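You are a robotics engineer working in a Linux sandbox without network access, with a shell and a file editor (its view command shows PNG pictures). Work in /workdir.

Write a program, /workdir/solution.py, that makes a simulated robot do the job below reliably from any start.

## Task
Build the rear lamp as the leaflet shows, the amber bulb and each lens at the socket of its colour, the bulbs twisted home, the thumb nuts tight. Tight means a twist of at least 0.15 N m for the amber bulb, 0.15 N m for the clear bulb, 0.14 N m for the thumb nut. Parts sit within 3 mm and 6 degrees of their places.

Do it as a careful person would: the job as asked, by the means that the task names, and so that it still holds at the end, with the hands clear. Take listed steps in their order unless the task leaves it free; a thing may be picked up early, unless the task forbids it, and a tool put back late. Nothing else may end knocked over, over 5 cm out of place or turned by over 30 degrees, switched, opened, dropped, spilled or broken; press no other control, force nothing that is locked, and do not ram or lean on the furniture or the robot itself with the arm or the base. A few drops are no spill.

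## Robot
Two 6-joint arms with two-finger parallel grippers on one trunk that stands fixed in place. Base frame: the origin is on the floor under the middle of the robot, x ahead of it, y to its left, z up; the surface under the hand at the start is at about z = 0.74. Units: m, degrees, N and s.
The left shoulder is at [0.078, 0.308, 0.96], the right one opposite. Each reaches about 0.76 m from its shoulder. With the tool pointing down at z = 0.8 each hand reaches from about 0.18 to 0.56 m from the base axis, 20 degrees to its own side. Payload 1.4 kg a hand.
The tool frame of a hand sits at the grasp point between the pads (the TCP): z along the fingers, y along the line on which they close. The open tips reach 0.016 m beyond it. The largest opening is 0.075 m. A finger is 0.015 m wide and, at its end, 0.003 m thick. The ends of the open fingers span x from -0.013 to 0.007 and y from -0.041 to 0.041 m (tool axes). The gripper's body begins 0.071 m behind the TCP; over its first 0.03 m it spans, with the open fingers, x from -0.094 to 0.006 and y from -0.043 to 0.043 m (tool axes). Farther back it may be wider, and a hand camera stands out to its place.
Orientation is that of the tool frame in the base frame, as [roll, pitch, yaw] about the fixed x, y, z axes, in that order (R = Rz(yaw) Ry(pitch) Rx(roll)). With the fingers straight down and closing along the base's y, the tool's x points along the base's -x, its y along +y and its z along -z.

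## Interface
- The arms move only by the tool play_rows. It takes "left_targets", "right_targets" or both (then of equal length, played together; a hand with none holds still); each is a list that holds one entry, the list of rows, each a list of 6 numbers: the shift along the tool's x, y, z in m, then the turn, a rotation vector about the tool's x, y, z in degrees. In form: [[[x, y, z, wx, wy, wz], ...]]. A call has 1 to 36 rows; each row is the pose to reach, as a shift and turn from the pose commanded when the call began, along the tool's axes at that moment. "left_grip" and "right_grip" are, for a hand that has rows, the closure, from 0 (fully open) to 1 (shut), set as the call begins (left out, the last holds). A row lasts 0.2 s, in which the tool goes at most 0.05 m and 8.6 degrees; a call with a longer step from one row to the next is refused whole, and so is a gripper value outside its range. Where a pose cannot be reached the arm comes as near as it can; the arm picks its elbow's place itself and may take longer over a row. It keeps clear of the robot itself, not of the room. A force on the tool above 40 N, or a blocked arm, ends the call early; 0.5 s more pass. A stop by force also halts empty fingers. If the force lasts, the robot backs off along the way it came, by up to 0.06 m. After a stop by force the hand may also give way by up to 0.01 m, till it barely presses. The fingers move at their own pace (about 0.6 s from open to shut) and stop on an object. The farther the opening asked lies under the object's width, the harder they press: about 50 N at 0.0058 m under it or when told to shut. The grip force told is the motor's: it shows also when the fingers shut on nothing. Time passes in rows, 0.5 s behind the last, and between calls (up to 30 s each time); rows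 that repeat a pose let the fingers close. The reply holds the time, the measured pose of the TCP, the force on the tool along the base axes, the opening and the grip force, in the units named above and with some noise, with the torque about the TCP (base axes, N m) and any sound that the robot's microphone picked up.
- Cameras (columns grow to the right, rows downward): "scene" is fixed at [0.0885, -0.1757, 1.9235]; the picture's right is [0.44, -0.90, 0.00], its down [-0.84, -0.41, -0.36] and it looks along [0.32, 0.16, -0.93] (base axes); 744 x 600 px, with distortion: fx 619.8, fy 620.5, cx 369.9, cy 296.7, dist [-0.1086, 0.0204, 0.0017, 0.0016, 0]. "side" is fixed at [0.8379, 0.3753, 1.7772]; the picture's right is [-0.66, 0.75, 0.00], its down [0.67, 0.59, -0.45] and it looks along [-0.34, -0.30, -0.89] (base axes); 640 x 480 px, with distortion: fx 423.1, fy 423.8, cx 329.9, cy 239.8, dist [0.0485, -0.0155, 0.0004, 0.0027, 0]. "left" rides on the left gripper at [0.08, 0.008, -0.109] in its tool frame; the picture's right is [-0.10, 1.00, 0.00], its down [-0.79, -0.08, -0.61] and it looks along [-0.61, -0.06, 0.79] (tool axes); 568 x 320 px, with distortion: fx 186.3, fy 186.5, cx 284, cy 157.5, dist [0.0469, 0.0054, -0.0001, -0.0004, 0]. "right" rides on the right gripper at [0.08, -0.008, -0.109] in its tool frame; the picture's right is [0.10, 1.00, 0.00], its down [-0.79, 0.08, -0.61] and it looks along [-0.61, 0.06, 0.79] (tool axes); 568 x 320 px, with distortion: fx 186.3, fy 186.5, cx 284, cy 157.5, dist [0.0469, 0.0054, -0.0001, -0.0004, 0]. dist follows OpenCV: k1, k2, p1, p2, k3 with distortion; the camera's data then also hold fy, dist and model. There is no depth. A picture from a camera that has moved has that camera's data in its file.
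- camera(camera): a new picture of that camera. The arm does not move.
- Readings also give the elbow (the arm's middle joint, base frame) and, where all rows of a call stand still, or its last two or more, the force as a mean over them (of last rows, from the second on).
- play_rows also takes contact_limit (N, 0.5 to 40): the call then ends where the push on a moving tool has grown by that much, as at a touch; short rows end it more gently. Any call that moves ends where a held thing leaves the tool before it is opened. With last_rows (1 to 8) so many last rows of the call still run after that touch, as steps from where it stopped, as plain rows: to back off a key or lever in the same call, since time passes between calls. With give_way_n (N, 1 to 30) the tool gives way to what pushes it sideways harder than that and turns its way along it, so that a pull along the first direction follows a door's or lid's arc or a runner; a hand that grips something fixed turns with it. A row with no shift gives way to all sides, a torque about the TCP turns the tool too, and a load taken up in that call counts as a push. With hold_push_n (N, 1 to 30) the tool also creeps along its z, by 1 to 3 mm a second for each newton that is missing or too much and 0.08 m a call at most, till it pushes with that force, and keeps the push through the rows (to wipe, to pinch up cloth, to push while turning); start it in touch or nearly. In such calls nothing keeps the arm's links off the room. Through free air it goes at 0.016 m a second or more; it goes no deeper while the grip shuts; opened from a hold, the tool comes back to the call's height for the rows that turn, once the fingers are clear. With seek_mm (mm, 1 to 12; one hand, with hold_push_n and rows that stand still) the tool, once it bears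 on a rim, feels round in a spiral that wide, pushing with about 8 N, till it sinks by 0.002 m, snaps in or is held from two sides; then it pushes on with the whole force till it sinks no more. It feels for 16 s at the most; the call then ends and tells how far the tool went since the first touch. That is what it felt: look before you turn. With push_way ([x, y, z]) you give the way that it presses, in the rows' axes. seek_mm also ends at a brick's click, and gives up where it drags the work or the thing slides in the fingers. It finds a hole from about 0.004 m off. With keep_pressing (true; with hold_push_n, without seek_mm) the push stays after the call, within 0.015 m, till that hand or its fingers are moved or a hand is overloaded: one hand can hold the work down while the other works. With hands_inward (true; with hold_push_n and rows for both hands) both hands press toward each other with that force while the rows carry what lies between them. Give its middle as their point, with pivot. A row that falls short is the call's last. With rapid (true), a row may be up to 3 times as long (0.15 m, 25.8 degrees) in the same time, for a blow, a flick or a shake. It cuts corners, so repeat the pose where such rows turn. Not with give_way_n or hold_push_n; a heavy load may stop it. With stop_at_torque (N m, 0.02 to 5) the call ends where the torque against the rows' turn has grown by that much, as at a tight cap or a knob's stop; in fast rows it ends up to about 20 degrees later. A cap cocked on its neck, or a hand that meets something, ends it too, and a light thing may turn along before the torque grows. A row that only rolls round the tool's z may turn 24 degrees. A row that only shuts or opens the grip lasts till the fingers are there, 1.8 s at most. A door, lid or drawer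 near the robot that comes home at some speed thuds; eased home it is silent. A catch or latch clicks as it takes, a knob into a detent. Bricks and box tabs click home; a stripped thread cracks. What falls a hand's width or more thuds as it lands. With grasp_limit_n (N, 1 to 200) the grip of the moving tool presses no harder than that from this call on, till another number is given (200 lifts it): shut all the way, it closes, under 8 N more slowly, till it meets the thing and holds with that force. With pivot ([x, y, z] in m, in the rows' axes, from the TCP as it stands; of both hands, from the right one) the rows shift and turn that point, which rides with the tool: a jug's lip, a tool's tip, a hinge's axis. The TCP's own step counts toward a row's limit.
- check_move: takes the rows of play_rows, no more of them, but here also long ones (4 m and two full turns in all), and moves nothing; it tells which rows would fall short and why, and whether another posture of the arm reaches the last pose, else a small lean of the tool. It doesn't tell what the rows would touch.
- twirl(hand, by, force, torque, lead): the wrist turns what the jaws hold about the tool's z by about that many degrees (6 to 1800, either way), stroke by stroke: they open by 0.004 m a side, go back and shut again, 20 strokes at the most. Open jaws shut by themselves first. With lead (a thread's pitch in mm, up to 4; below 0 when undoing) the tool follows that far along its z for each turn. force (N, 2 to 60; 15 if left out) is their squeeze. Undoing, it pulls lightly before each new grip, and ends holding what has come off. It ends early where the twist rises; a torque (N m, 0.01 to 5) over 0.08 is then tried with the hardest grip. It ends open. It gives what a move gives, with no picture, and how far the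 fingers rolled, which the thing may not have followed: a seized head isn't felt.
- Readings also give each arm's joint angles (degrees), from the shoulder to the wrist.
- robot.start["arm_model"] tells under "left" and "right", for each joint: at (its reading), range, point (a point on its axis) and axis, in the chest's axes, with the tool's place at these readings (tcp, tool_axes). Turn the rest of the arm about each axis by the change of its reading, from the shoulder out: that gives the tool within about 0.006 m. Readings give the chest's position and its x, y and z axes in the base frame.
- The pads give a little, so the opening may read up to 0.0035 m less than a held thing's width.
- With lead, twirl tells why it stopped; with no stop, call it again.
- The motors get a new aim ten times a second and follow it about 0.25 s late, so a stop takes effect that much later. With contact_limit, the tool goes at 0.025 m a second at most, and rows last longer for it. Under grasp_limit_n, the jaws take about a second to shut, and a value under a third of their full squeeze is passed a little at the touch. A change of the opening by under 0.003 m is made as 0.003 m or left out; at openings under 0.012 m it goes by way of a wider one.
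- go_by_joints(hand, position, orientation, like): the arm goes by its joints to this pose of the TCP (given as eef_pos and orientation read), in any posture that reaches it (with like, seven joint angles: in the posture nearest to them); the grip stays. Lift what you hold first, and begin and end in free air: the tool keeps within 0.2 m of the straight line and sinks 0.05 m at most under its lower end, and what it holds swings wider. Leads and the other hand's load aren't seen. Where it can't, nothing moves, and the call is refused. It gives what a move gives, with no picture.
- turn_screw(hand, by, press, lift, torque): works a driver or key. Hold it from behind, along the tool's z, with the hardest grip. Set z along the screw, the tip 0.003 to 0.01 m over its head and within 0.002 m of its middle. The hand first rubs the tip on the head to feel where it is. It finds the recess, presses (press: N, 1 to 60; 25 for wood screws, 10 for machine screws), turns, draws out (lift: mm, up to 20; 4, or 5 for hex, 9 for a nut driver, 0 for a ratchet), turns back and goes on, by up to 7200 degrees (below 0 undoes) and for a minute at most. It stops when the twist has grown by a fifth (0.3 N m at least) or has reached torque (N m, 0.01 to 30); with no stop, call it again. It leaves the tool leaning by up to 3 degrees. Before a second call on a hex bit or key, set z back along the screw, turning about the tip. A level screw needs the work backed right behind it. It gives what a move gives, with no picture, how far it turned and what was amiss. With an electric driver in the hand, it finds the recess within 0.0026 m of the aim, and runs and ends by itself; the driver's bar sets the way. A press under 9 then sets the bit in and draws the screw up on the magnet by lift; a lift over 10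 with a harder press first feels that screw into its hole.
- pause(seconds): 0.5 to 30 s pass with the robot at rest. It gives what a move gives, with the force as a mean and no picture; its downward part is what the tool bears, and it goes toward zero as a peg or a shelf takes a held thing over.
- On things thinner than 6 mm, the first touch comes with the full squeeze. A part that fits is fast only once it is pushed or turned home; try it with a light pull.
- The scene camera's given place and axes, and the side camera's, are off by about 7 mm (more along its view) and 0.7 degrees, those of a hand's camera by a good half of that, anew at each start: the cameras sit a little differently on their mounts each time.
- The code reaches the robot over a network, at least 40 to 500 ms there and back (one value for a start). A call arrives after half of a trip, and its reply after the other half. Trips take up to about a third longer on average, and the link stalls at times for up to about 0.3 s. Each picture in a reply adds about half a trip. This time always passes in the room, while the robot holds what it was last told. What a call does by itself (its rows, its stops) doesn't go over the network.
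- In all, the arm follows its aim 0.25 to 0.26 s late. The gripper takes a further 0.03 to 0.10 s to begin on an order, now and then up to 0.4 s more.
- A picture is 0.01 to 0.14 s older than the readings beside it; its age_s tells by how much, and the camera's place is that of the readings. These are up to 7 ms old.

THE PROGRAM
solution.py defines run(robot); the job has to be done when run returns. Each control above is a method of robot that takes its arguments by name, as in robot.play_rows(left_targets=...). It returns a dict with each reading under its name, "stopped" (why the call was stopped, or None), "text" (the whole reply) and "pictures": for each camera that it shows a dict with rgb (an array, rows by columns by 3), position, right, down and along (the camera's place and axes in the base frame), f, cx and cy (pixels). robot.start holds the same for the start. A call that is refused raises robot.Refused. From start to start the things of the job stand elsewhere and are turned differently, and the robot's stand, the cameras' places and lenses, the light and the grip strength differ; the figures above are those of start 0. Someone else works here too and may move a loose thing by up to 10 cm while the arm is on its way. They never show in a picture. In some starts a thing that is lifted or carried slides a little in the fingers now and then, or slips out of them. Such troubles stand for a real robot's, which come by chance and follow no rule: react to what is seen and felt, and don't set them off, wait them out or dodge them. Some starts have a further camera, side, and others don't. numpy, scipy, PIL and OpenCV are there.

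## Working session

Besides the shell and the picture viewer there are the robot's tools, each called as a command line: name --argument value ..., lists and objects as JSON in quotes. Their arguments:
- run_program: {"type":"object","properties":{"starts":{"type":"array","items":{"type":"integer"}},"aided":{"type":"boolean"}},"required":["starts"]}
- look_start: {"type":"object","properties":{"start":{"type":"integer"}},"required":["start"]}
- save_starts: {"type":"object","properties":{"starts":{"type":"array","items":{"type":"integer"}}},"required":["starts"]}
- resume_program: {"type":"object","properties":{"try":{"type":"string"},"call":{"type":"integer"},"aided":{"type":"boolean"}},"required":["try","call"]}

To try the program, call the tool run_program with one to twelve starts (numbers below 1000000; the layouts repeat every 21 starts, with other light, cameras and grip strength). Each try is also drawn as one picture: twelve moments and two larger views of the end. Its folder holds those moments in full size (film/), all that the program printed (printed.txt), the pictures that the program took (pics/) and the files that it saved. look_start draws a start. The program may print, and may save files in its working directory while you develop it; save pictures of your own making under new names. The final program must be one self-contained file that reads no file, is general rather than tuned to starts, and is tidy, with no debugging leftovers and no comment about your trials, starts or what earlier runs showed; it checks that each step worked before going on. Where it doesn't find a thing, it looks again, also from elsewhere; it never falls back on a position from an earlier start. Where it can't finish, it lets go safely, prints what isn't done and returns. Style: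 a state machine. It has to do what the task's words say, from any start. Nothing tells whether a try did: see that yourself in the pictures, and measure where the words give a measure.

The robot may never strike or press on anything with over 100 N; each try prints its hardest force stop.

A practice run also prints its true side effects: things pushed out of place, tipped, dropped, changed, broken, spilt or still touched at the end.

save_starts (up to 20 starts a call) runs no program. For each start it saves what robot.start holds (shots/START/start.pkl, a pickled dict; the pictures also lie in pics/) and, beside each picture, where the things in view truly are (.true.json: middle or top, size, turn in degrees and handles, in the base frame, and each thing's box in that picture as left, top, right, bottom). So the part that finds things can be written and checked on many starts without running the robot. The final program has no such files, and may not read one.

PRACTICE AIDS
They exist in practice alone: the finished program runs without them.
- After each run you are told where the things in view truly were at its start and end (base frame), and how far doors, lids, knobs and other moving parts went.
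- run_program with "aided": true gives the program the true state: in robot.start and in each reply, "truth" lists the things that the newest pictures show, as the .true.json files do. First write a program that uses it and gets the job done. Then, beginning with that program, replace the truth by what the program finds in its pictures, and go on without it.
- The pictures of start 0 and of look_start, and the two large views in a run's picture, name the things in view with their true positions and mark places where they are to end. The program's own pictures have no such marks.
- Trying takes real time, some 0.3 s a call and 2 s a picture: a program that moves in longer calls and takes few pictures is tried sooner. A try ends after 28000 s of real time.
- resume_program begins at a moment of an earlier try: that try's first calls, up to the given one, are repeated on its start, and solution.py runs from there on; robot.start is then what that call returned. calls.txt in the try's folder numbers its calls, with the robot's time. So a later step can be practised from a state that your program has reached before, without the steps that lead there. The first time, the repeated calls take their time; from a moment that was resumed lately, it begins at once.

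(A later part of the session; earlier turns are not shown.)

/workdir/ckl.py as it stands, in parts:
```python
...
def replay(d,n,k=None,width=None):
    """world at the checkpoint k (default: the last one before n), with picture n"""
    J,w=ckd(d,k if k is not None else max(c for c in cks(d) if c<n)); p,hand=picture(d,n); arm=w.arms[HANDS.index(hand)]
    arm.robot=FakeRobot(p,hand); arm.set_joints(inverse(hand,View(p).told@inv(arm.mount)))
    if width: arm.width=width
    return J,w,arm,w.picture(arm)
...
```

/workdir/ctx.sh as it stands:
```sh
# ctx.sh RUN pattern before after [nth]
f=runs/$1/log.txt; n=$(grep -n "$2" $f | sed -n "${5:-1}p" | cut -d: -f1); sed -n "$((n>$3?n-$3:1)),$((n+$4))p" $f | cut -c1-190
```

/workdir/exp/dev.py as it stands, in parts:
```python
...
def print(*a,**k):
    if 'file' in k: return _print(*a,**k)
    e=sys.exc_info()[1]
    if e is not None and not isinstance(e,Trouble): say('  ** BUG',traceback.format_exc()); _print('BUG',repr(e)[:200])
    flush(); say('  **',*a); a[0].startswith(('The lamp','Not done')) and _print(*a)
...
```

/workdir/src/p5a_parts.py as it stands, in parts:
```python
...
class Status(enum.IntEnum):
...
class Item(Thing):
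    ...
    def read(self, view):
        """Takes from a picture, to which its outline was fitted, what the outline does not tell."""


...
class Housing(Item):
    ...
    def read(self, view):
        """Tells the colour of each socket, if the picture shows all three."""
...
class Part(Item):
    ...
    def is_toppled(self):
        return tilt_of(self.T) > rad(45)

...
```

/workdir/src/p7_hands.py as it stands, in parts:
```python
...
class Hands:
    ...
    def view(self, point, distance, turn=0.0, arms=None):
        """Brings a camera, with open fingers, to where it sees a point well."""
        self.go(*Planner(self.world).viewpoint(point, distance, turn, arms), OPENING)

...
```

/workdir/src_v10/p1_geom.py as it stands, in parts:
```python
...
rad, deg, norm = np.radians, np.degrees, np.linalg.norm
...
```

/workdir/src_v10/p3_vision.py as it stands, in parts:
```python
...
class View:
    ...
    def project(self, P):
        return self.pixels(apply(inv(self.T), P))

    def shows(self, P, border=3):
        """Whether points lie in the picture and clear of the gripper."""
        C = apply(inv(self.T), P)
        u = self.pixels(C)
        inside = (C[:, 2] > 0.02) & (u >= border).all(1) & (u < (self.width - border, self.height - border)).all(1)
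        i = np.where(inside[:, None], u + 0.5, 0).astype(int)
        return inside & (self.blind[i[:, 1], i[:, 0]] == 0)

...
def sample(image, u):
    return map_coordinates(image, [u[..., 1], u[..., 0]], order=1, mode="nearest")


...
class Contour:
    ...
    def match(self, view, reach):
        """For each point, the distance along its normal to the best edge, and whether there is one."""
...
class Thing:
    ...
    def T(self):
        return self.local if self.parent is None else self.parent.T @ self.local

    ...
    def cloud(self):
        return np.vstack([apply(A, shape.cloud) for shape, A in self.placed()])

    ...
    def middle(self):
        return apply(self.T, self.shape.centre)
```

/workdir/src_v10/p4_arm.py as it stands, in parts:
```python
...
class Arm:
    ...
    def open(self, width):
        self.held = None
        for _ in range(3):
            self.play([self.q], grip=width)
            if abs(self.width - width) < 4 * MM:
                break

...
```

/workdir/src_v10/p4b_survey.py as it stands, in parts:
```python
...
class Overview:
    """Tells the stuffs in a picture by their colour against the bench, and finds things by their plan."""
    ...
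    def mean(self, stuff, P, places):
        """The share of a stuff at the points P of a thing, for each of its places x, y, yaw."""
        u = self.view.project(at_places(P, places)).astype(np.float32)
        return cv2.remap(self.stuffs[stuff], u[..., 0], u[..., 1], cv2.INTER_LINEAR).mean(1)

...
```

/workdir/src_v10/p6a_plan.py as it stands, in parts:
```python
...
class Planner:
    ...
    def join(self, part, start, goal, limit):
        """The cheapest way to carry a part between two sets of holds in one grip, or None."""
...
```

View /workdir/v/m.jpg

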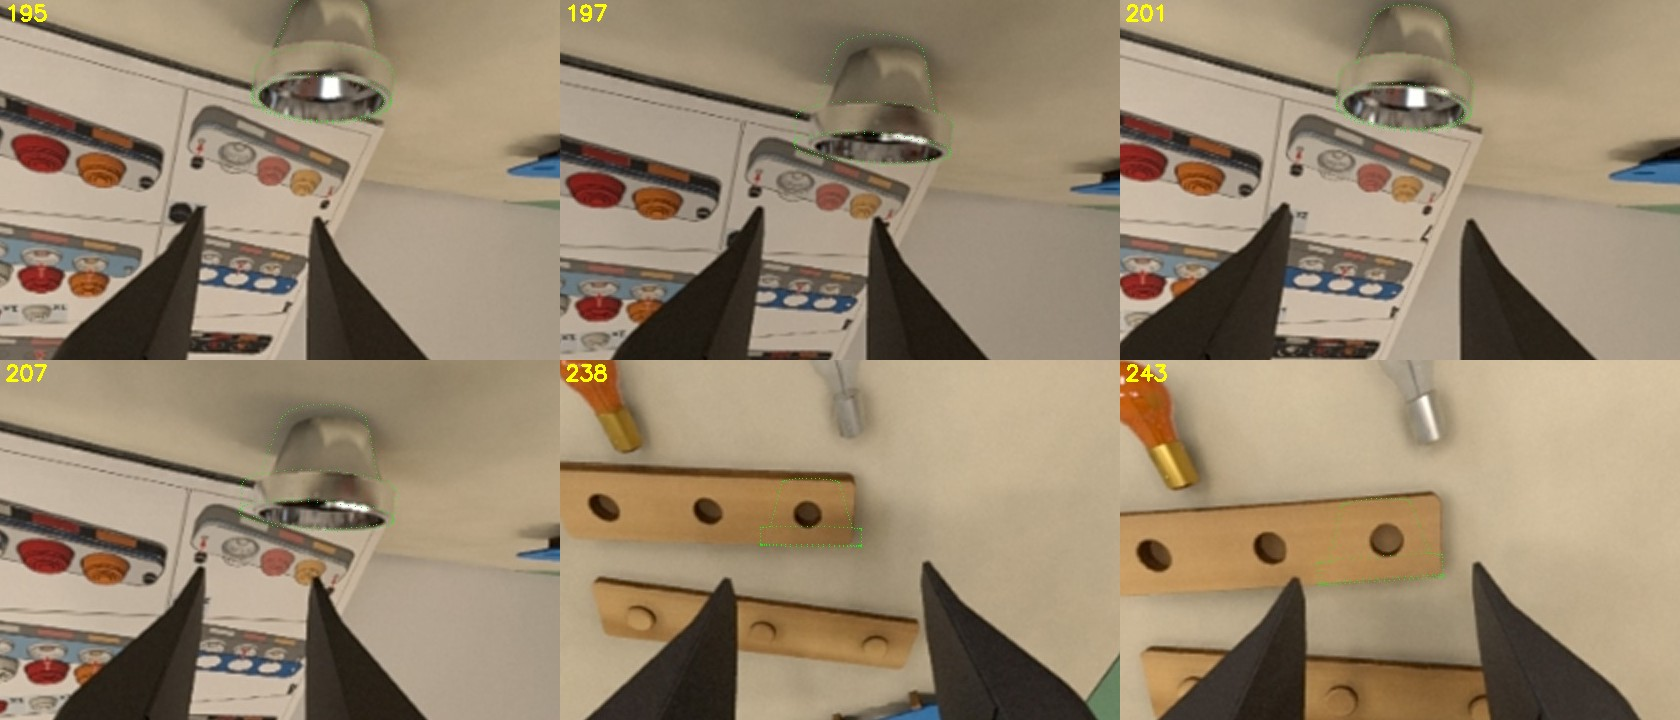

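```bash
cd /workdir && cat src/p5b_world.py; sed -n '/^class Reflector/,/^class Bulb/p' src/p5a_parts.py
```

```text
# ---------------------------------------------------------------- the world as known

class World:
    """Both arms, the cameras and all things, kept up to date by pictures."""

    def __init__(self, robot):
        self.belief = belief = Belief()
        self.arms = [Arm(robot, hand, belief) for hand in HANDS]
        self.cameras = [FixedCamera(robot, name, belief)
                        for name in ("scene", "side") if name in robot.start["pictures"]]
        self.housing, self.seal, self.bezel = Housing(belief), Seal(belief), Bezel(belief)
        self.leaflet = Leaflet(belief)
        self.blocks = [Block(belief, "reflector block", REFLECTOR_BLOCK, [(PEG, shift(x)) for x in (-0.08, 0, 0.08)]),
                       Block(belief, "bulb block", BULB_BLOCK)]
        self.lenses = [Lens(belief, colour) for colour in ("red", "amber", "clear")]
        self.reflectors = [Reflector(belief) for _ in SOCKETS]
        self.nuts = [Nut(belief) for _ in STUDS]
        self.bulbs = [Bulb(belief, colour) for colour in ("amber", "clear", "clear")]
        self.small_parts = self.lenses + self.reflectors + self.nuts + self.bulbs
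        self.items = [self.leaflet, self.housing, self.seal, self.bezel] + self.blocks + self.small_parts
        self.rests, self.false_hits, self.mishaps, self.edges = {}, [], [], None

    def things(self, *ignore):
        """All things whose place is known, at least roughly."""
        return [t for t in self.items + list(self.rests.values()) if t.status > Status.LOST and t not in ignore]

    def seats(self, part):
        """The free places along the housing that a part may go to."""
        sockets = self.housing.sockets
        if not sockets:
            return []
        if isinstance(part, Plate):
            return [0.0]
        if isinstance(part, Lens) or isinstance(part, Bulb) and part.colour == "amber":
            return [sockets[part.colour]]
        places = {Nut: STUDS, Bulb: (sockets["red"], sockets["clear"])}.get(type(part), SOCKETS)
        taken = [t.seat_x for t in self.small_parts if type(t) is type(part) and t.status >= Status.SEATED]
        return [x for x in places if x not in taken]

    def tick_off(self, part):
        part.status = Status.DONE
        if not part.most_turn:
            self.housing.fitted.append(part)

    @staticmethod
    def doubt(part, weight=1):
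        """A part may not be in its seat after all, and has to be looked for. Doubts that weigh four are for good."""
        part.put(part.T, spread(5, 3, 3, 3))
        part.status = Status.LOST if isinstance(part, Plate) else Status.SPOTTED
        part.fallen, part.nudges = True, part.nudges + weight

    def dismiss(self, item):
        """A thing is not where it seemed to be. A small one is looked for elsewhere, and at times once more where
        it was first missed."""
        item.status, item.fumbles = Status.LOST, 0
        if item in self.small_parts:
            self.false_hits.append((item.name, item.cloud()))
            item.missed_at += (item.T,)
            if len(item.missed_at) % 4 == 0:
                item.put(item.missed_at[0], spread(8, 1, 1, 3))
                item.status = Status.SPOTTED

    def note_fall(self, part):
        """A dropped part may have knocked others on. It is lost, unless it is a small one over a broad thing."""
        for other in self.small_parts:
            if other.status == Status.KNOWN and norm((other.middle() - part.middle())[:2]) < 0.1 + part.shape.radius:
                other.status = Status.SPOTTED
        floor = self.floors(part)[-1]
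        part.put(part.resting(rot_z(heading(part.T[:3, 0])), *part.middle()[:2], floor), spread(8, 1, 1, 3))
        part.status, part.fallen = Status.SPOTTED if floor and part in self.small_parts else Status.LOST, True

    def notice_seated(self, part):
        """Takes a part as seated that is found in a free seat or near enough to be rubbed in, unless that failed."""
        near = 0.025 if part.may_be_rubbed() else 6 * MM if part.most_turn else SEAT_TOLERANCE
        for x in self.seats(part) if part.nudges < max(4, part.most_nudges) else ():
            seat = part.over_seat(self.housing, part.seat, x)
            d = gap(seat, part.T)
            if max(norm(d[:2]), d[2], tilt_of(part.T) * part.shape.radius) < near and d[2] > -8 * MM:
                part.put(seat, part.in_seat, self.housing)
                part.seat_x, part.status = x, Status.SEATED

    def bulb_holes(self):
        block = self.blocks[1]
        holes = apply(block.T, [(x, 0, 0) for x, _ in block.shape.holes])[:, :2]
        return holes if block.status > Status.LOST else holes[:0]

    def floors(self, part):
        """The heights of the bench and of the broad things that a part may be lying on."""
        below = [t for t in self.things(part, self.leaflet) if isinstance(t.shape, Slab)
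                 and (np.abs(apply(inv(t.T), part.middle())[:2]) < t.shape.half + 0.015).all()]
        return [0.0] + sorted(t.T[2, 3] + t.shape.height - BENCH for t in below)[-1:]

    def may_lean(self, part):
        """Whether a broad thing is near enough for the part to lean on it."""
        foot = (part.middle() * (1, 1, 0) + UP * (BENCH + 4 * MM))[None]
        return any(shape.distance(apply(inv(A), foot))[0] < part.shape.r.max() + 3 * MM
                   for t in self.things(part) if isinstance(t.shape, Slab) for shape, A in t.placed())

    # Finding things in the whole picture

    def survey(self, eye):
        """Looks for all lost things in one picture of a fixed camera or a hand."""
        view = self.picture(eye)
        overview = Overview(view)
        if eye is self.cameras[0]:
            self.edges = overview.bench_edges()
        front, right, left = self.edges
        P = np.mgrid[front + 3 * MM:Overview.FAR:80j, right + 6 * MM:left - 6 * MM:150j, BENCH:1].reshape(3, -1).T
        overview.cover(P[view.shows(P, 1)], 0, inside=False)
        for P in [P for arm in self.arms if eye in self.cameras for P in arm.bulk()]:
            overview.cover(P)
        for thing in self.things(self.housing, self.seal, self.bezel):
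            self.rule_out(overview, thing)
        overview.tops = overview.free
        for thing in self.things(*self.small_parts):
            self.rule_out(overview, thing)
        for second, item in itertools.product((False, True), self.items):
            if item.status == Status.LOST and item in self.small_parts:
                self.spot(eye, overview, item, 0.28 if second else 0.48, second and item.fallen and item in self.lenses)
            elif item.status == Status.LOST:
                self.spot(eye, overview, item, 0.3, item.fallen)

    def spot(self, eye, overview, item, least, on_top):
        """Takes the best place for a thing, if it scores enough; on_top, also on the housing and the plates."""
        free = overview.free
        overview.free = overview.tops if on_top else free
        for name, P in self.false_hits:
            if name == item.name:
                overview.cover(P)
        if item is self.blocks[1] and self.blocks[0].status > Status.LOST:
            overview.cover(self.blocks[0].cloud())
        score, T = item.spot(overview, self)
        overview.free = free
        if score < least:
            return
        item.put(T, item.doubt + spread(60, 0, 0, 0))
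        sight = unit(T[:3, 3] - overview.view.T[:3, 3])
        information = np.zeros((6, 6))
        information[:3, :3] = (np.eye(3) - np.outer(sight, sight)) / (3 * MM) ** 2
        self.take_in(eye, overview.view, item, Sighting(T, information))
        item.status = Status.SPOTTED
        self.rule_out(overview, item)

    def rule_out(self, overview, thing):
        """Keeps the search for other things off this one. Parts may lie on the wooden ones, so these stay open."""
        if not isinstance(thing, (Block, Rest)):
            P = thing.cloud()
            P = np.vstack([P, P * (1, 1, 0) + UP * BENCH]) if isinstance(thing.shape, Slab) else P
            overview.cover(P, 4 if isinstance(thing.shape, Slab) else 2)

    # Fitting outlines

    def picture(self, eye):
        """A picture in which the camera's own gripper is marked as blind."""
        view = eye.picture()
        if eye in self.arms:
            for sign in (1, -1):
                for near, far in itertools.pairwise(apply(eye.T, finger_corners(eye.width, sign))):
                    view.blank(np.vstack([near, far]), 3)
            view.blank(apply(eye.T, box((-94, 7), (-50, 50), (-100, -70))), 5)
        return view

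    def apparent(self, eye, thing):
        carry = lever(thing.T[:3, 3] - eye.camera(eye.errors)[:3, 3])
        return thing.blocks() + [(eye, -carry @ eye.jacobian(eye.camera))]

    def unsure_ways(self, part, other):
        """The level ways, as columns, in which a part's place by another thing is least and most sure."""
        carry = lever(part.T[:3, 3] - other.T[:3, 3])
        cov = self.belief.expected(part.blocks() + [(owner, -carry @ block) for owner, block in other.blocks()])
        ways = np.linalg.eigh(cov[:2, :2])[1][:, ::-1]
        return ways * np.sign(ways.sum(0))

    def sight(self, arm, view, thing, stance=None):
        """Fits a thing to the picture, where it is expected or in the given stance."""
        view.T = arm.camera(arm.errors)
        cov = self.belief.expected(self.apparent(arm, thing))
        own = self.housing.fitted if thing is self.housing else []
        others = [piece for t in self.things(thing, *own) for piece in t.placed()]
        T, cov = (thing.T, cov) if stance is None else (stance.T, cov + stance.cov)
        return locate(view, thing.features(), T, cov, others, thing.size_doubt)

    def take_in(self, eye, view, thing, sighting):
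        seen = inv(view.T) @ sighting.T
        self.belief.learn(self.apparent(eye, thing), lambda: gap(thing.T, eye.camera(eye.errors) @ seen),
                          sighting.information)

    def observe(self, arm, view, thing, stances=(), sure=0.8):
        """Takes in the stance that fits best, the expected one first. Gives its sighting, or None if none fits."""
        best, chosen = self.sight(arm, view, thing), None
        merit = best.evidence(thing.least_fit)
        if thing in self.small_parts and thing.status == Status.KNOWN and thing.parent is None:
            # It has most likely stayed where it was, and a flat view can hardly tell otherwise.
            flat = ramp(unit(thing.middle() - view.T[:3, 3])[2], -0.55, -0.3)
            merit = (1.25 + flat) * best.evidence(thing.least_fit - 0.1)
        if thing.status < Status.KNOWN and not (best.length > 18 and self.has_room(thing, best.T)):
            best, merit = Sighting(thing.T), 0
        for stance in () if best.good(sure) else stances:
            sighting = self.sight(arm, view, thing, stance)
            evidence = sighting.evidence(thing.least_fit, stance.handicap)
            if evidence > max(merit, LEAST_EVIDENCE) and self.has_room(thing, sighting.T):
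                best, chosen, merit = sighting, stance, evidence
        if merit <= 0:
            return None
        if chosen is not None:
            thing.put(chosen.T, chosen.cov + spread(3, 0, 0, 0), thing.parent)
        self.take_in(arm, view, thing, best)
        return best

    def has_room(self, thing, T):
        """Whether a small part could be at T without sticking in a block, or in a thing whose place is well known."""
        P = apply(T, thing.shape.cloud)
        solids = [(shape, A, 5.5 * MM if t in self.blocks else 4 * MM) for t in self.things(thing)
                  if t.status >= Status.KNOWN or t in self.blocks for shape, A in t.placed()]
        return thing not in self.small_parts or all(shape.distance(apply(inv(A), P)).min() > -depth
                                                    for shape, A, depth in solids)

    def landmarks(self, view):
        """The things that help to tell where the hand is, broad ones first."""
        return [t for t in [self.housing, self.bezel, self.seal] + self.lenses + self.reflectors + self.nuts
                if t.status == Status.KNOWN and t.parent is None
                and norm(t.middle() - view.T[:3, 3]) < 0.28 + t.shape.radius and view.shows(t.cloud()).mean() > 0.35]

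    def look(self, arm, *leave):
        """Takes a hand picture and learns from the landmarks in it, but for the given things."""
        view = self.picture(arm)
        for thing in self.landmarks(view):
            if thing not in leave:
                sighting = self.sight(arm, view, thing)
                if sighting.good(thing.least_fit + 0.15, 20):
                    self.take_in(arm, view, thing, sighting)
                elif thing in self.small_parts and sighting.length > 40 and sighting.fit < 0.1:
                    thing.status = Status.SPOTTED
        return view

    def identify(self, arm, view, item):
        """Finds out how a thing lies that is about where it is believed to be."""
        sure = 0.8 if item.status >= Status.KNOWN else 0.9
        stances = item.stances(self) + (item.stances_at_seats(self) if isinstance(item, Part) else [])
        sighting = self.observe(arm, view, item, stances, sure)
        if sighting is None or item.status < Status.KNOWN and not item.is_proven(view, sighting):
            return False
        item.status, view.T = Status.KNOWN, arm.camera(arm.errors)
        item.read(view)
        if isinstance(item, Part):
            self.notice_seated(item)
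        return True

    def learn_mount(self, arm):
        """Tells from the outline of the open fingers how the camera sits on the hand."""
        view = arm.picture()
        fingers = Thing(self.belief, "fingers", Fingers())
        fingers.put(arm.T, spread(0.2, 0.4, 0.1, 0.1), arm)
        sighting = locate(view, fingers.pieces(), fingers.T, self.belief.expected(self.apparent(arm, fingers)))
        if sighting.good(0.6, 60):
            self.take_in(arm, view, fingers, sighting)
        return sighting.good(0.6, 60)


class Reflector(Part):
    stuff, section, details, least_fit = "chrome", 26 * MM, [REFLECTOR_WALL], 0.48
    tippy, side_tilt, steady_tilt = True, 62.5, 12
    # Flat grips reach past its middle, lest it squirt away. At the end of an arm's reach it is taken by its wall.
    usual_grips = [Grip(pinch_above((5 * MM * ramp(p, 38, 60), 0, 21.5 * MM), p), (p / 30) ** 2)
                   for p in range(-45, 61, 5)]
    usual_grips += [Grip(pinch_above(np.array([-short, side, 25]) * MM, p), 4 + short / 4, True)
                    for p, short in ((54, 3), (57, 5), (60, 7), (61.5, 9), (63, 11)) for side in (22, -22)]
    rescue_grips = capsized_grips(REFLECTOR, 2 * MM)
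    widths, opening, release, force = (46 * MM, 57 * MM), 68 * MM, 63 * MM, 50
    seat, hover, mouth, aim = 8 * MM, 40 * MM, 26.5 * MM, 7 * MM
    glimpses = ()

    def __init__(self, belief):
        super().__init__(belief, "reflector", REFLECTOR)

    def is_proven(self, view, sighting):
        """On its side, with its mouth hidden, other things can pass for it; then it has to be seen from two places."""
        eye = view.T[:3, 3]
        self.glimpses += ((eye, self.T),)
        return (not self.is_toppled() or sighting.length > 110
                or any(norm(eye - place) > 0.03 and self.distance_to(T) < 0.012 for place, T in self.glimpses))

    def spot(self, overview, world):
        """Upright it shows as a ring, and on its side as a blot."""
        score, T = overview.find("metal", Lathe([(20, 0), (20, 32)]), [self.upright(0, 0)], 20 * MM)
        return max(super().spot(overview, world), (0.7 * score, T), key=lambda option: option[0])


class Bulb(Part):
```

```bash
cd /workdir && sed -n '1,332p' src/p3_vision.py
```

```text
# ---------------------------------------------------------------- seeing

class View:
    """A picture with its camera. T is the best estimate of the camera's pose."""

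    def __init__(self, picture):
        self.rgb = np.ascontiguousarray(picture["rgb"])
        self.height, self.width = self.rgb.shape[:2]
        self.focal = np.array([picture["f"], picture.get("fy", picture["f"])])
        self.centre = np.array([picture["cx"], picture["cy"]])
        self.dist = np.array(picture.get("dist", np.zeros(5)), float)
        u, _, v = np.linalg.svd(np.c_[picture["right"], picture["down"], picture["along"]])
        self.told = pose(u @ v, picture["position"])
        self.T = self.told
        self.blind = np.zeros((self.height, self.width), np.uint8)
        self.lab = cv2.cvtColor(self.rgb.astype(np.float32) / 255, cv2.COLOR_RGB2Lab)
        light, a, b = cv2.split(self.lab)
        value = self.rgb.max(2).astype(np.float32)
        # Scaled so that a plain edge steps by one or more.
        self.channels = np.stack([-light / 10, value / 25, -b / 9, (a + 0.6 * b) / 12, light / 8, a / 4, b / 4,
                                  -b / (light + 16) / 0.05])
        self.slopes = {}

    def pixels(self, P):
        depth = np.maximum(P[..., 2], 1e-3)
        x, y = np.clip(P[..., 0] / depth, -2, 2), np.clip(P[..., 1] / depth, -2, 2)
        k1, k2, p1, p2, k3 = self.dist
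        r2 = x * x + y * y
        f = 1 + r2 * (k1 + r2 * (k2 + r2 * k3))
        return np.stack([x * f + 2 * p1 * x * y + p2 * (r2 + 2 * x * x),
                         y * f + p1 * (r2 + 2 * y * y) + 2 * p2 * x * y], -1) * self.focal + self.centre

    def project(self, P):
        return self.pixels(apply(inv(self.T), P))

    def shows(self, P, border=3):
        """Whether points lie in the picture and clear of the gripper."""
        C = apply(inv(self.T), P)
        u = self.pixels(C)
        inside = (C[:, 2] > 0.02) & (u >= border).all(1) & (u < (self.width - border, self.height - border)).all(1)
        i = np.where(inside[:, None], u + 0.5, 0).astype(int)
        return inside & (self.blind[i[:, 1], i[:, 0]] == 0)

    def blank(self, P, margin):
        hull = cv2.convexHull(np.round(self.project(P)).astype(np.int32))
        cv2.fillConvexPoly(self.blind, hull, 1)
        cv2.polylines(self.blind, [hull], True, 1, 2 * margin + 1)

    def against_bench(self):
        """How much lighter, redder and bluer each pixel is than the bench would be there."""
        r, g, b = cv2.split(np.log(cv2.GaussianBlur(self.rgb.astype(np.float32), (0, 0), 0.6) + 8))
        colour = np.dstack([(r + g + b) / 3, r - g, b - g])
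        P = np.mgrid[0.36:0.75:0.01, -0.55:0.55:0.01, BENCH:1].reshape(3, -1).T
        column, row = np.round(np.vstack([self.project(P[self.shows(P)]), self.centre])).astype(int).T
        x, y = np.meshgrid(np.linspace(-1, 1, self.width), np.linspace(-1, 1, self.height))
        terms, samples = np.dstack([x ** 0, x, y, x * x, x * y, y * y]), colour[row, column]
        smooth = np.outer(np.eye(6)[0], np.median(samples, 0))
        for tolerance in (1.5, 1, 0.7):
            A, miss = terms[row, column], samples - terms[row, column] @ smooth
            plain = (np.abs(miss) / (0.12, 0.05, 0.05)).max(1) < tolerance
            smooth += np.linalg.solve(A[plain].T @ A[plain] + np.eye(6) / 10, A[plain].T @ miss[plain])
        return cv2.split((colour - terms @ smooth).astype(np.float32))

    def suits(self, tone, u):
        """How far the pixels u may lie inside an edge of a tone."""
        if tone == BLUE:
            return ramp(sample(self.channels[2], u), 0.6, 1.2)
        return ramp(sample(self.against_bench[2], u), 0.0, 0.035) if tone == GREY else 1

    def slope(self, blur):
        """Gradients of the channels, scaled so that a step of one gives one at any blur."""
        if blur not in self.slopes:
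            soft = np.stack([cv2.GaussianBlur(t, (0, 0), blur) for t in self.channels])
            self.slopes[blur] = np.stack(np.gradient(soft, axis=(2, 1)), -1) * np.float32(2.5 * np.hypot(blur, 1))
        return self.slopes[blur]


def sample(image, u):
    return map_coordinates(image, [u[..., 1], u[..., 0]], order=1, mode="nearest")


def edge_step(tone, steps):
    return norm(steps, axis=0) if tone == ANY else np.max(steps, axis=0)


class Contour:
    """The visible edges of a set of pieces at the pose T: where they fall in the picture, and how they move.
    The pieces after the first are details, and count less."""

    def __init__(self, view, pieces, T, others=()):
        eye = view.T[:3, 3]
        placed = [(shape, T @ offset) for shape, offset in pieces]
        found = []
        for i, (shape, A) in enumerate(placed):
            E, R = shape.edges(apply(inv(A), eye)), A[:3, :3].T
            weights = np.full(len(E), 0.4 if i else 1)
            found.append(np.c_[apply(A, E[:, :3]), E[:, 3:6] @ R, E[:, 6:9] @ R, E[:, 9], weights])
        E = np.vstack(found)
        E = E[view.shows(E[:, :3])]
        E = E[~hidden(E[:, :3], eye, [piece for piece in placed if not piece[0].clear] + list(others))]
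        self.points, self.tone = E[:, :3], E[:, 9].astype(int)
        self.at = view.project(self.points)
        step = view.project(self.points + E[:, 3:6]) - self.at
        normal = unit(np.c_[step[:, 1], -step[:, 0]])
        outward = view.project(self.points + E[:, 6:9] * 1e-4) - self.at
        self.normal = normal * np.sign((normal * outward).sum(1))[:, None]
        self.weight = np.minimum(norm(step, axis=1) / 2, 3) * E[:, 10]
        self.tolerance = np.maximum(0.8, 0.45 * MM * view.focal[0] / norm(self.points - eye, axis=1))
        slide = np.stack([view.project(self.points + e * 1e-5) - self.at for e in np.eye(3)], -1) / 1e-5
        self.flow = np.concatenate([slide, np.cross((self.points - T[:3, 3])[:, None], slide)], -1)

    def match(self, view, reach):
        """For each point, the distance along its normal to the best edge, and whether there is one."""
        s = np.arange(-reach - 1, reach + 1.01, 0.5)
        along = np.c_[-self.normal[:, 1], self.normal[:, 0]]
        X = (self.at[:, None, None] + s[:, None, None] * self.normal[:, None, None]
             + np.array([-0.8, 0, 0.8])[:, None] * along[:, None, None])
        steps = np.zeros((len(X), len(s) - 4))
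        for tone in np.unique(self.tone):
            rows = self.tone == tone
            v = np.array([sample(view.channels[c], X[rows]) for c in CHANNELS[tone]]).mean(-1)
            steps[rows] = edge_step(tone, v[..., :-4] - v[..., 4:]) * view.suits(tone, X[rows, :-4, 1])
        s = s[2:-2]
        peaks = np.zeros(steps.shape, bool)
        peaks[:, 1:-1] = (steps[:, 1:-1] >= steps[:, :-2]) & (steps[:, 1:-1] > steps[:, 2:])
        merit = np.where(peaks, np.sqrt(np.maximum(steps, 0)) * np.exp(-0.5 * (s / reach) ** 2), 0)
        k, i = np.clip(merit.argmax(1), 1, len(s) - 2), np.arange(len(X))
        before, best, after = steps[i, k - 1], steps[i, k], steps[i, k + 1]
        fine = np.clip(0.5 * (before - after) / np.minimum(before - 2 * best + after, -1e-6), -0.5, 0.5)
        return s[k] + 0.5 * fine, (merit.max(1) > 0) & (best > 0.3)


def hidden(P, eye, placed):
    """Which points are hidden from the eye by the placed shapes."""
    sight = unit(eye - P)
    out = np.zeros(len(P), bool)
    for shape, A in placed:
        to_centre = apply(A, shape.centre) - P
        nearest = (to_centre * sight).sum(1)
        i = np.nonzero(~out & (norm(np.cross(to_centre, sight), axis=1) < shape.radius) & (nearest > -shape.radius))[0]
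        if len(i):
            first = np.maximum(nearest[i] - shape.radius, 2 * MM)
            t = first[:, None] + np.arange(0, 2 * shape.radius, 2.5 * MM)
            inside = shape.distance(apply(inv(A), P[i, None] + t[..., None] * sight[i, None])) < -0.3 * MM
            out[i] = (inside & (t < norm(eye - P[i], axis=1)[:, None])).any(1)
    return out


def coarse_search(view, contour, cov):
    """Tries a grid of poses over the ways in which the contour is most unsure; gives the best and the grid's step."""
    pick = np.linspace(0, len(contour.at) - 1, min(len(contour.at), 110)).astype(int)
    at, normal, weight, tone = (a[pick] for a in (contour.at, contour.normal, contour.weight, contour.tone))
    root = np.linalg.cholesky(cov + 1e-14 * np.eye(6))
    flow = contour.flow[pick] @ root
    across = np.einsum("nk,nkj->nj", normal, flow) * np.sqrt(weight / weight.sum())[:, None]
    _, sizes, ways = np.linalg.svd(across, full_matrices=False)
    step = 1.0
    while np.prod(2 * np.floor(3 * sizes / step) + 1) > 12000:
        step *= 1.2
    axes = [np.arange(-n, n + 1) * step / max(size, 1e-9) for size, n in zip(sizes, np.floor(3 * sizes / step))]
    grid = np.stack(np.meshgrid(*axes), -1).reshape(-1, 6)
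    grid = grid[norm(grid, axis=1) < 3.6] @ ways
    u = np.round(at + np.einsum("nkj,gj->gnk", flow, grid)).astype(int)
    x, y = np.clip(u[..., 0], 0, view.width - 1), np.clip(u[..., 1], 0, view.height - 1)
    slopes = view.slope(float(np.ceil(step * 1.4) / 2))
    fall = np.zeros(x.shape)
    for kind in np.unique(tone):
        rows = tone == kind
        steps = [-(slopes[c, y[:, rows], x[:, rows]] * normal[rows]).sum(-1) for c in CHANNELS[kind]]
        inside = u[:, rows] - normal[rows] * (1 + step)
        fall[:, rows] = np.clip(edge_step(kind, steps), -0.3, 4) * view.suits(kind, inside)
    merit = np.where(view.blind[y, x] | (x != u[..., 0]) | (y != u[..., 1]), 0.2, fall / (1 + np.abs(fall)))
    score = merit @ weight / weight.sum() - 0.004 * (grid ** 2).sum(1)
    return root @ grid[score.argmax()], step


CHANCE_FIT, LEAST_EVIDENCE = 0.35, 14


class Sighting:
    """A pose fitted to a picture. fit is the share of the visible contour that lies on edges, and surprise the square
    of how far the pose lies from the expected one, in standard deviations."""

    def __init__(self, T, information=None, fit=0.0, length=0.0, surprise=0.0):
        self.T, self.information, self.fit, self.length, self.surprise = T, information, fit, length, surprise

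    def good(self, fit, length=10):
        return self.fit >= fit and self.length >= length

    def evidence(self, least_fit, handicap=0.0):
        """How much more of its contour lies on edges than would by chance."""
        return (self.fit - CHANCE_FIT - handicap) * self.length - self.surprise / 2 if self.good(least_fit) else -np.inf


def locate(view, pieces, T0, cov, others=(), size_doubt=1e-4):
    """Fits the pieces, expected at T0 with the covariance cov, to the edges of the picture."""
    T, step, window = T0, 1.0, cov
    for _ in range(2):
        contour = Contour(view, pieces, T, others)
        if len(contour.at) < 8:
            return Sighting(T0)
        d, step = coarse_search(view, contour, window)
        T = moved(T, d)
        if step < 1.5:
            break
        across = np.einsum("nk,nkj->nj", contour.normal, contour.flow)
        window = np.linalg.inv(np.linalg.inv(cov) + across.T @ across / len(across) / (1.5 * step) ** 2)
    # Two more unknowns: by how many pixels the whole outline looks fatter than it is, and by what share larger.
    prior = np.diag(np.r_[np.zeros(6), 1 / 0.25 ** 2, 1 / size_doubt ** 2])
    prior[:6, :6] = np.linalg.inv(cov)
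    looks = np.zeros(2)
    for reach in (max(3.0, 2 * round(step)), 2.5, 2.0, 2.0):
        contour = Contour(view, pieces, T, others)
        if len(contour.at) < 8:
            return Sighting(T0)
        miss, found = contour.match(view, reach)
        J = np.einsum("nk,nkj->nj", contour.normal, contour.flow)
        J = np.c_[J, np.ones(len(J)), (J[:, :3] * (contour.points - contour.points.mean(0))).sum(1)]
        length = contour.weight.sum()
        trust = contour.weight * found * min(1, 40 / length) / 0.35 ** 2
        x, start = np.r_[np.zeros(6), looks], np.r_[gap(T0, T), 0, 0]
        for _ in range(6):
            w = trust / (1 + ((miss - J @ x) / (reach / 4)) ** 2)
            data = J.T @ (J * w[:, None])
            x = np.linalg.solve(data + prior, J.T @ (w * miss) - prior @ start)
        T, looks = moved(T, x[:6]), x[6:]
    information = data[:6, :6] - data[:6, 6:] @ np.linalg.solve((data + prior)[6:, 6:], data[6:, :6])
    hits = contour.weight * (found & (np.abs(miss - J @ x) < contour.tolerance))
    return Sighting(T, information, hits.sum() / length, length, gap(T0, T) @ prior[:6, :6] @ gap(T0, T))


# ---------------------------------------------------------------- what is known

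class Belief:
    """One Kalman filter over the errors of both arms, of the cameras and of the places of all things."""

    def __init__(self):
        self.cov = np.zeros((0, 0))
        self.slots = {}

    def reset(self, owner, cov):
        if owner not in self.slots:
            self.slots[owner] = slice(len(self.cov), len(self.cov) + len(cov))
            self.cov = np.pad(self.cov, (0, len(cov)))
        s = self.slots[owner]
        self.cov[s], self.cov[:, s] = 0, 0
        self.cov[s, s] = cov

    def loosen(self, owner, cov):
        self.cov[self.slots[owner], self.slots[owner]] += cov

    def fade(self, owner, keep, variance):
        s = self.slots[owner]
        self.cov[s] *= keep[:, None]
        self.cov[:, s] *= keep
        self.loosen(owner, np.diag((1 - keep ** 2) * variance))

    def rows(self, blocks):
        H = np.zeros((len(blocks[0][1]), len(self.cov)))
        for owner, block in blocks:
            H[:, self.slots[owner]] += block
        return H

    def expected(self, blocks):
        """Covariance of an apparent pose that hangs on the given (owner, Jacobian) blocks."""
        H = self.rows(blocks)
        return H @ self.cov @ H.T + spread(0.15, 0.15, 0.1, 0.1)

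    def learn(self, blocks, residual, information):
        """Moves all owners until residual() is gone, and takes in what the picture told."""
        weigh = np.linalg.inv(self.expected(blocks))
        link = self.cov @ self.rows(blocks).T
        for _ in range(2):
            change = link @ weigh @ residual()
            for owner, s in self.slots.items():
                owner.nudge(change[s])
        self.cov -= link @ (weigh - weigh @ np.linalg.inv(weigh + information) @ weigh) @ link.T
        self.cov = (self.cov + self.cov.T) / 2


class Thing:
    """A rigid set of (shape, offset) pieces. It rides on its parent (an arm or a thing), if it has one."""

    def __init__(self, belief, name, shape, extras=()):
        self.belief, self.name, self.shape, self.extras = belief, name, shape, list(extras)
        self.put(np.eye(4), np.zeros((6, 6)))

    def put(self, T, cov, parent=None):
        self.parent, self.local = parent, T if parent is None else inv(parent.T) @ T
        self.belief.reset(self, self.axes().T @ cov @ self.axes())

    def loosen(self, cov):
        self.belief.loosen(self, self.axes().T @ cov @ self.axes())

    def nudge(self, d):
        self.local = moved(self.local, d)

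    def axes(self):
        return np.eye(6) if self.parent is None else np.kron(np.eye(2), self.parent.T[:3, :3])

    @property
    def T(self):
        return self.local if self.parent is None else self.parent.T @ self.local

    def blocks(self):
        """How its pose hangs on the unknowns of the belief."""
        if self.parent is None:
            return [(self, self.axes())]
        carry = lever(self.T[:3, 3] - self.parent.T[:3, 3])
        return [(self, self.axes())] + [(owner, carry @ block) for owner, block in self.parent.blocks()]

    def pieces(self):
        return [(self.shape, np.eye(4))] + self.extras

    def features(self):
        """The pieces by which it is found in a picture."""
        return self.pieces()

    def placed(self):
        T = self.T
        return [(shape, T @ offset) for shape, offset in self.pieces()]

    def cloud(self):
        return np.vstack([apply(A, shape.cloud) for shape, A in self.placed()])

    def distance_to(self, T):
        """How far its points would move at most, were it at T."""
        return norm(apply(T, self.shape.cloud) - apply(self.T, self.shape.cloud), axis=1).max()

    def middle(self):
        return apply(self.T, self.shape.centre)
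```

```bash
cd /workdir && cat src/p4b_survey.py; grep -lE "refl [0-9.>~]+/[0-9]+e\[[^]]*\]t[0-9]+/[4-9][0-9]" runs/0[6-9]*/log.txt | tr '\n' ' '; sh ctx.sh 092_start246 "cannot be gripped" 40 12
```

```text
# ---------------------------------------------------------------- finding things on the bench

class Overview:
    """Tells the stuffs in a picture by their colour against the bench, and finds things by their plan."""
    NEAR, REACHED, FAR, WIDE = 0.15, 0.83, 0.95, 0.8

    def __init__(self, view):
        self.view = view
        light, red, blue = view.against_bench
        grey = ramp(blue, 0.015, 0.05) * ramp(np.abs(red), 0.25, 0.12)
        self.stuffs = {
            "bench": ramp(np.abs(light), 0.35, 0.25) * ramp(np.hypot(red, blue), 0.08, 0.05),
            "black": ramp(light, -0.4, -0.65) * grey,
            "blue": ramp(red, -0.3, -0.6) * ramp(blue, 0.25, 0.45),
            "grey": grey * ramp(light, -0.7, -0.45),
            "clear": grey * ramp(light, -0.3, -0.12),
            "wood": ramp(red, 0.08, 0.15) * ramp(red, 0.45, 0.35) * ramp(blue, -0.15, -0.25),
            "amber": ramp(red, 0.33, 0.42) * ramp(blue, -0.45, -0.65),
            "red": ramp(red, 0.5, 0.8) * ramp(blue, -0.6, -0.3),
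            "chrome": np.maximum(ramp(light, -0.25, -0.45), grey * ramp(light, 0, -0.2))
                      * ramp(blue, -0.3, -0.15) * ramp(np.abs(red), 0.35, 0.2)}
        self.stuffs.update(other=1 - self.stuffs["bench"], metal=np.maximum(self.stuffs["chrome"], self.stuffs["grey"]))
        self.free = self.tops = 1 - view.blind

    def grid(self, step, height):
        x, y = np.meshgrid(np.arange(self.NEAR, self.FAR, step), np.arange(-self.WIDE, self.WIDE, step), indexing="ij")
        return np.dstack([x, y, np.full_like(x, BENCH + height)])

    def sample(self, stuff, P):
        u = self.view.project(P).astype(np.float32)
        return cv2.remap(self.stuffs[stuff] * self.free, u[..., 0], u[..., 1], cv2.INTER_LINEAR)

    def mean(self, stuff, P, places):
        """The share of a stuff at the points P of a thing, for each of its places x, y, yaw."""
        u = self.view.project(at_places(P, places)).astype(np.float32)
        return cv2.remap(self.stuffs[stuff], u[..., 0], u[..., 1], cv2.INTER_LINEAR).mean(1)

    def bench_edges(self):
        """The x of the bench's front, and the y of its right and its left end."""
        P = self.grid(2 * MM, 0)
        xs, ys, bench = P[:, 0, 0], P[0, :, 1], self.sample("bench", P)
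        front = xs[np.argmax(cv2.blur(bench[:, np.abs(ys) < 0.45], (1, 3)).mean(1) > 0.4)]
        inside = ys[bench[(xs > front) & (xs < front + 0.4)].mean(0) > 0.4]
        return front, inside[0], inside[-1]

    def cover(self, P, margin=1, inside=True):
        """Rules out the part of the picture that the points span, or all but that part."""
        hull = cv2.convexHull(np.round(self.view.project(P)).astype(np.int32))
        mask = cv2.polylines(cv2.fillConvexPoly(np.zeros_like(self.free), hull, 1), [hull], True, 1, 2 * margin + 1)
        self.free = self.free * (mask != inside)

    def find(self, stuff, shape, poses, height, allowed=None):
        """The best score for the section of a shape at a height, in one of the poses about the origin, and its pose."""
        long = shape.radius > 0.08
        step = 4 * MM if long else 2 * MM
        P = self.grid(step, height)
        plan, n = self.sample(stuff, P), int((shape.radius + 0.02) / step)
        x, y = np.mgrid[-n:n + 1, -n:n + 1] * step
        barred = P[..., 0] > self.REACHED if allowed is None else ~allowed(P)
        found = []
        for T in poses:
            local = apply(inv(T), np.dstack([x, y, np.full_like(x, BENCH + height)]))
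            d = shape.distance(local)
            within, around = d < -0.5 * MM, (d > 3 * MM) & (d < 10 * MM)
            ends = np.abs(local[..., 0]) > shape.half[0] - shape.corner / 2 if long else x > 0
            kernel = within / within.sum() - sum(side / side.sum() for side in (around & ends, around & ~ends)) / 2
            score = np.where(barred, -1, cv2.filter2D(plan, -1, kernel, borderType=cv2.BORDER_REPLICATE))
            i = np.unravel_index(score.argmax(), score.shape)
            found.append((score[i], shift(*P[i][:2]) @ T))
        return max(found, key=lambda option: option[0])


runs/069_start15/log.txt runs/070_start36/log.txt runs/074_start57/log.txt runs/077_start32/log.txt runs/077_start37/log.txt runs/079_start50/log.txt runs/079_start78/log.txt runs/084_start53/log.txt runs/084_start68/log.txt runs/084_start99/log.txt runs/087_start120/log.txt runs/087_start141/log.txt runs/092_start236/log.txt runs/092_start245/log.txt runs/092_start246/log.txt   settled [0.2 0.2 1.8] 0
  shut 52.4 54.9 z35
  L83 refl 0.68/258e[-5,5,1]t62/60
FIT reflector @83 t176
  L86 housing 0.84/199e[-3,3,0] | refl 0.68/260e[-3,3,1]t3/1
  unsure [0.9 0.8] z 0.5 major 10 sight -105 -0.98 tool y -5
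  L88 housing 0.89/206e[-3,3,0] | refl 0.74/255e[-3,2,1]t2/1
  settled [ 0.5  1.1 -0.1] 1
  release reflector off [1.5 0.8 2.2] tilt 0.6 F [-0.6 -0.9  2.3]
CHECK reflector @96 t205
  seated 0.70 d1.7 [-0.6 -0.5  0.4] t1
  astray 0.80 d8.2 [ 1.2  3.2 -6.1] t3
  L99 seal 1.00/249e[-3,3,0] | housing 0.96/276e[-3,2,0] | refl 0.70~0.80/245e[-3,2,1]
FETCH reflector @99 t209
  pick reflector [505.8 578.7 761.3] left cost 4.5 lean 39 pitch 30 -> [426.5   0.4 751.2]
  L102 refl 0.33>0.69/156e[-6,15,1]t62/62
FETCH reflector @103 t220
  pick reflector [507.2 593.1 760.8] left cost 2.3 lean 47 pitch 15 -> [419.3  72.9 751.3]
  L105 refl? 0.23>0.43/113e[-6,15,1]t62/62
  L107 refl? 0.20>0.45/87e[-6,15,1]t62/62
  ** fetch: the reflector is not where it was
RECOVER reflector @108 t235
SURVEY reflector @109 t237
INSPECT reflector @109 t237
  L111 seal 0.99/112e[-4,3,0] | refl 0.38>0.55/166e[-3,4,-1]t62/68
FETCH reflector @111 t241
  pick reflector [509.9 582.4 759.4] left cost 4.6 lean 26 pitch 50 -> [421.6 612.4 743.1]
  L114 refl 0.34>0.72/161e[-9,18,1]t62/75
FETCH reflector @115 t262
  pick reflector [504.1 596.2 760.6] left cost 3.1 lean 46 pitch 30 -> [419.4  72.7 751.3]
  L117 refl? 0.26>0.37/158e[-9,18,1]t62/75
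  L119 refl? 0.23>0.41/212e[-9,18,1]t62/75
  ** fetch: the reflector is not where it was
RECOVER reflector @120 t276
SURVEY reflector @121 t278
INSPECT reflector @121 t278
  L123 refl? 0.36>0.49/74e[-9,18,1]t62/75
  L125 seal 0.99/107e[-4,3,0] | refl 0.42>0.62/207e[-4,3,2]t62/60
FETCH reflector @125 t286
  pick reflector [508.7 580.9 762. ] left cost 3.5 lean 36 pitch 30 -> [426.4   0.  751.2]
  ** fetch: the reflector cannot be gripped where it seems to be
RECOVER reflector @125 t286
SURVEY reflector @127 t291
  survey scene [ 330. -510.  686.] leaflet  | reflector block  | bulb block  | reflector LOST
  survey side [ 330. -510.  686.] leaflet  | reflector block  | bulb block  | reflector LOST
  survey left [ 330. -510.  686.] leaflet  | reflector block e[-2,1,-3] | bulb block e[-5,1,0] | reflector e[-91,-134,-4]t62/0
INSPECT reflector @134 t300
  L136 refl? 0.22>0.58/57e[-91,-134,-4]t62/0
  L138 seal 1.00/365e[-3,3,0] | refl? 0.20>0.68/82e[-92,-135,-4]t62/0
  L140 refl 0.25>0.69/68e[-91,-154,17]t62/64
SURVEY reflector @140 t320
  survey scene [ 330. -508.  688.] leaflet  | reflector block  | bulb block  | reflector LOST
  survey side [ 330. -508.  688.] leaflet  | reflector block  | bulb block  | reflector LOST
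```

```bash
cd /workdir && cat > woodset.py <<'EOF'
from ckl import *
tiles=[]; rows=[]
for d in 'runs/074_start57 runs/077_start32 runs/077_start37 runs/079_start50 runs/079_start78 runs/084_start53 runs/084_start68 runs/084_start99 runs/087_start120 runs/087_start141 runs/092_start236 runs/092_start245 runs/092_start246'.split():
    L=open(d+'/log.txt').read().split('\n')
    for i,l in enumerate(L):
        m=re.match(r'  L(\d+) .*refl (?:[0-9.]+[>~])?([0-9.]+)/(\d+)e\[(-?\d+),(-?\d+),(-?\d+)\]t(\d+)/([4-9]\d)',l)
        if not m or not re.match(r'[A-Z]+ .*@',L[i+1]): continue
        n=int(m.group(1)); k=int(re.search(r'@(\d+)',L[i+1]).group(1))
        try: J,w,arm,view=replay(d,n,k,0.075)
        except Exception as e: print(d,n,repr(e)[:60]); continue
        ov=Overview(view)
        for r in w.reflectors:
            if r.status==Status.KNOWN and r.is_toppled() and r.parent is None and view.shows(r.cloud()).mean()>.6 and norm(r.middle()-view.T[:3,3])<.25:
                P=r.middle()+0.8*(r.cloud()-r.middle()); P=P[view.shows(P)]; u=view.project(P)
                f=[sample(ov.stuffs[s],u).mean() for s in('wood','bench','metal')]
                bad=np.hypot(int(m.group(4)),int(m.group(5)))>25
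                print(d[5:],n,'PHANTOM' if bad else 'true   ',m.group(2),m.group(3),' '.join('%.2f'%x for x in f))
EOF
python3 woodset.py
```

```text
074_start57 57 true    0.75 215 0.13 0.02 0.75
074_start57 59 true    0.69 157 0.01 0.18 0.85
074_start57 92 true    0.62 251 0.00 0.32 0.65
077_start32 37 true    0.58 261 0.05 0.00 0.88
077_start37 51 true    0.56 210 0.00 0.00 0.97
079_start50 53 PHANTOM 0.75 72 0.11 0.00 0.85
079_start50 164 PHANTOM 0.72 63 0.18 0.16 0.57
079_start50 177 PHANTOM 0.57 59 0.09 0.16 0.66
079_start50 182 PHANTOM 0.63 76 0.09 0.57 0.28
079_start78 53 true    0.69 213 0.15 0.02 0.79
079_start78 57 true    0.63 159 0.02 0.17 0.83
079_start78 86 true    0.62 252 0.00 0.31 0.68
084_start53 37 true    0.51 413 0.02 0.05 0.89
084_start68 217 true    0.55 140 0.00 0.20 0.77
084_start68 237 true    0.62 221 0.00 0.27 0.70
084_start99 35 PHANTOM 0.65 67 0.00 0.39 0.47
084_start99 37 true    0.66 231 0.12 0.01 0.83
084_start99 56 true    0.64 328 0.05 0.05 0.83
084_start99 161 true    0.73 264 0.09 0.11 0.69
084_start99 327 PHANTOM 0.73 66 0.26 0.08 0.52
084_start99 384 PHANTOM 0.70 69 0.26 0.63 0.11
084_start99 394 PHANTOM 0.67 64 0.00 0.22 0.64
084_start99 425 PHANTOM 0.70 88 0.97 0.00 0.00
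084_start99 442 PHANTOM 0.70 69 0.95 0.00 0.00
084_start99 456 PHANTOM 0.64 70 0.95 0.00 0.00
084_start99 471 PHANTOM 0.66 68 0.98 0.00 0.00
084_start99 505 PHANTOM 0.42 67 0.25 0.62 0.10
084_start99 519 PHANTOM 0.74 70 0.23 0.11 0.55
084_start99 529 PHANTOM 0.74 68 0.27 0.11 0.57
084_start99 542 PHANTOM 0.49 58 0.09 0.66 0.28
084_start99 552 PHANTOM 0.43 66 0.12 0.62 0.26
087_start120 53 true    0.61 266 0.05 0.00 0.62
087_start120 55 true    0.67 164 0.09 0.00 0.73
087_start120 57 true    0.62 174 0.02 0.23 0.72
087_start120 87 true    0.62 273 0.00 0.32 0.66
087_start141 55 true    0.60 244 0.06 0.01 0.73
087_start141 67 true    0.62 142 0.02 0.21 0.76
087_start141 69 true    0.63 146 0.01 0.22 0.71
087_start141 98 true    0.65 254 0.00 0.33 0.64
092_start236 461 true    0.67 93 0.00 0.35 0.59
092_start236 480 true    0.63 297 0.00 0.22 0.80
092_start245 238 PHANTOM 0.70 75 0.97 0.00 0.01
092_start245 255 PHANTOM 0.66 57 0.83 0.00 0.09
092_start245 275 PHANTOM 0.66 65 0.98 0.00 0.00
092_start245 291 PHANTOM 0.67 67 0.98 0.00 0.00
092_start246 51 true    0.63 239 0.05 0.02 0.76
092_start246 53 true    0.65 168 0.02 0.23 0.73
092_start246 83 true    0.68 258 0.00 0.37 0.61
092_start246 102 true    0.69 156 0.00 0.07 0.83
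092_start246 111 true    0.55 166 0.00 0.08 0.85
092_start246 114 true    0.72 161 0.00 0.14 0.82
092_start246 171 true    0.63 160 0.01 0.20 0.73
```

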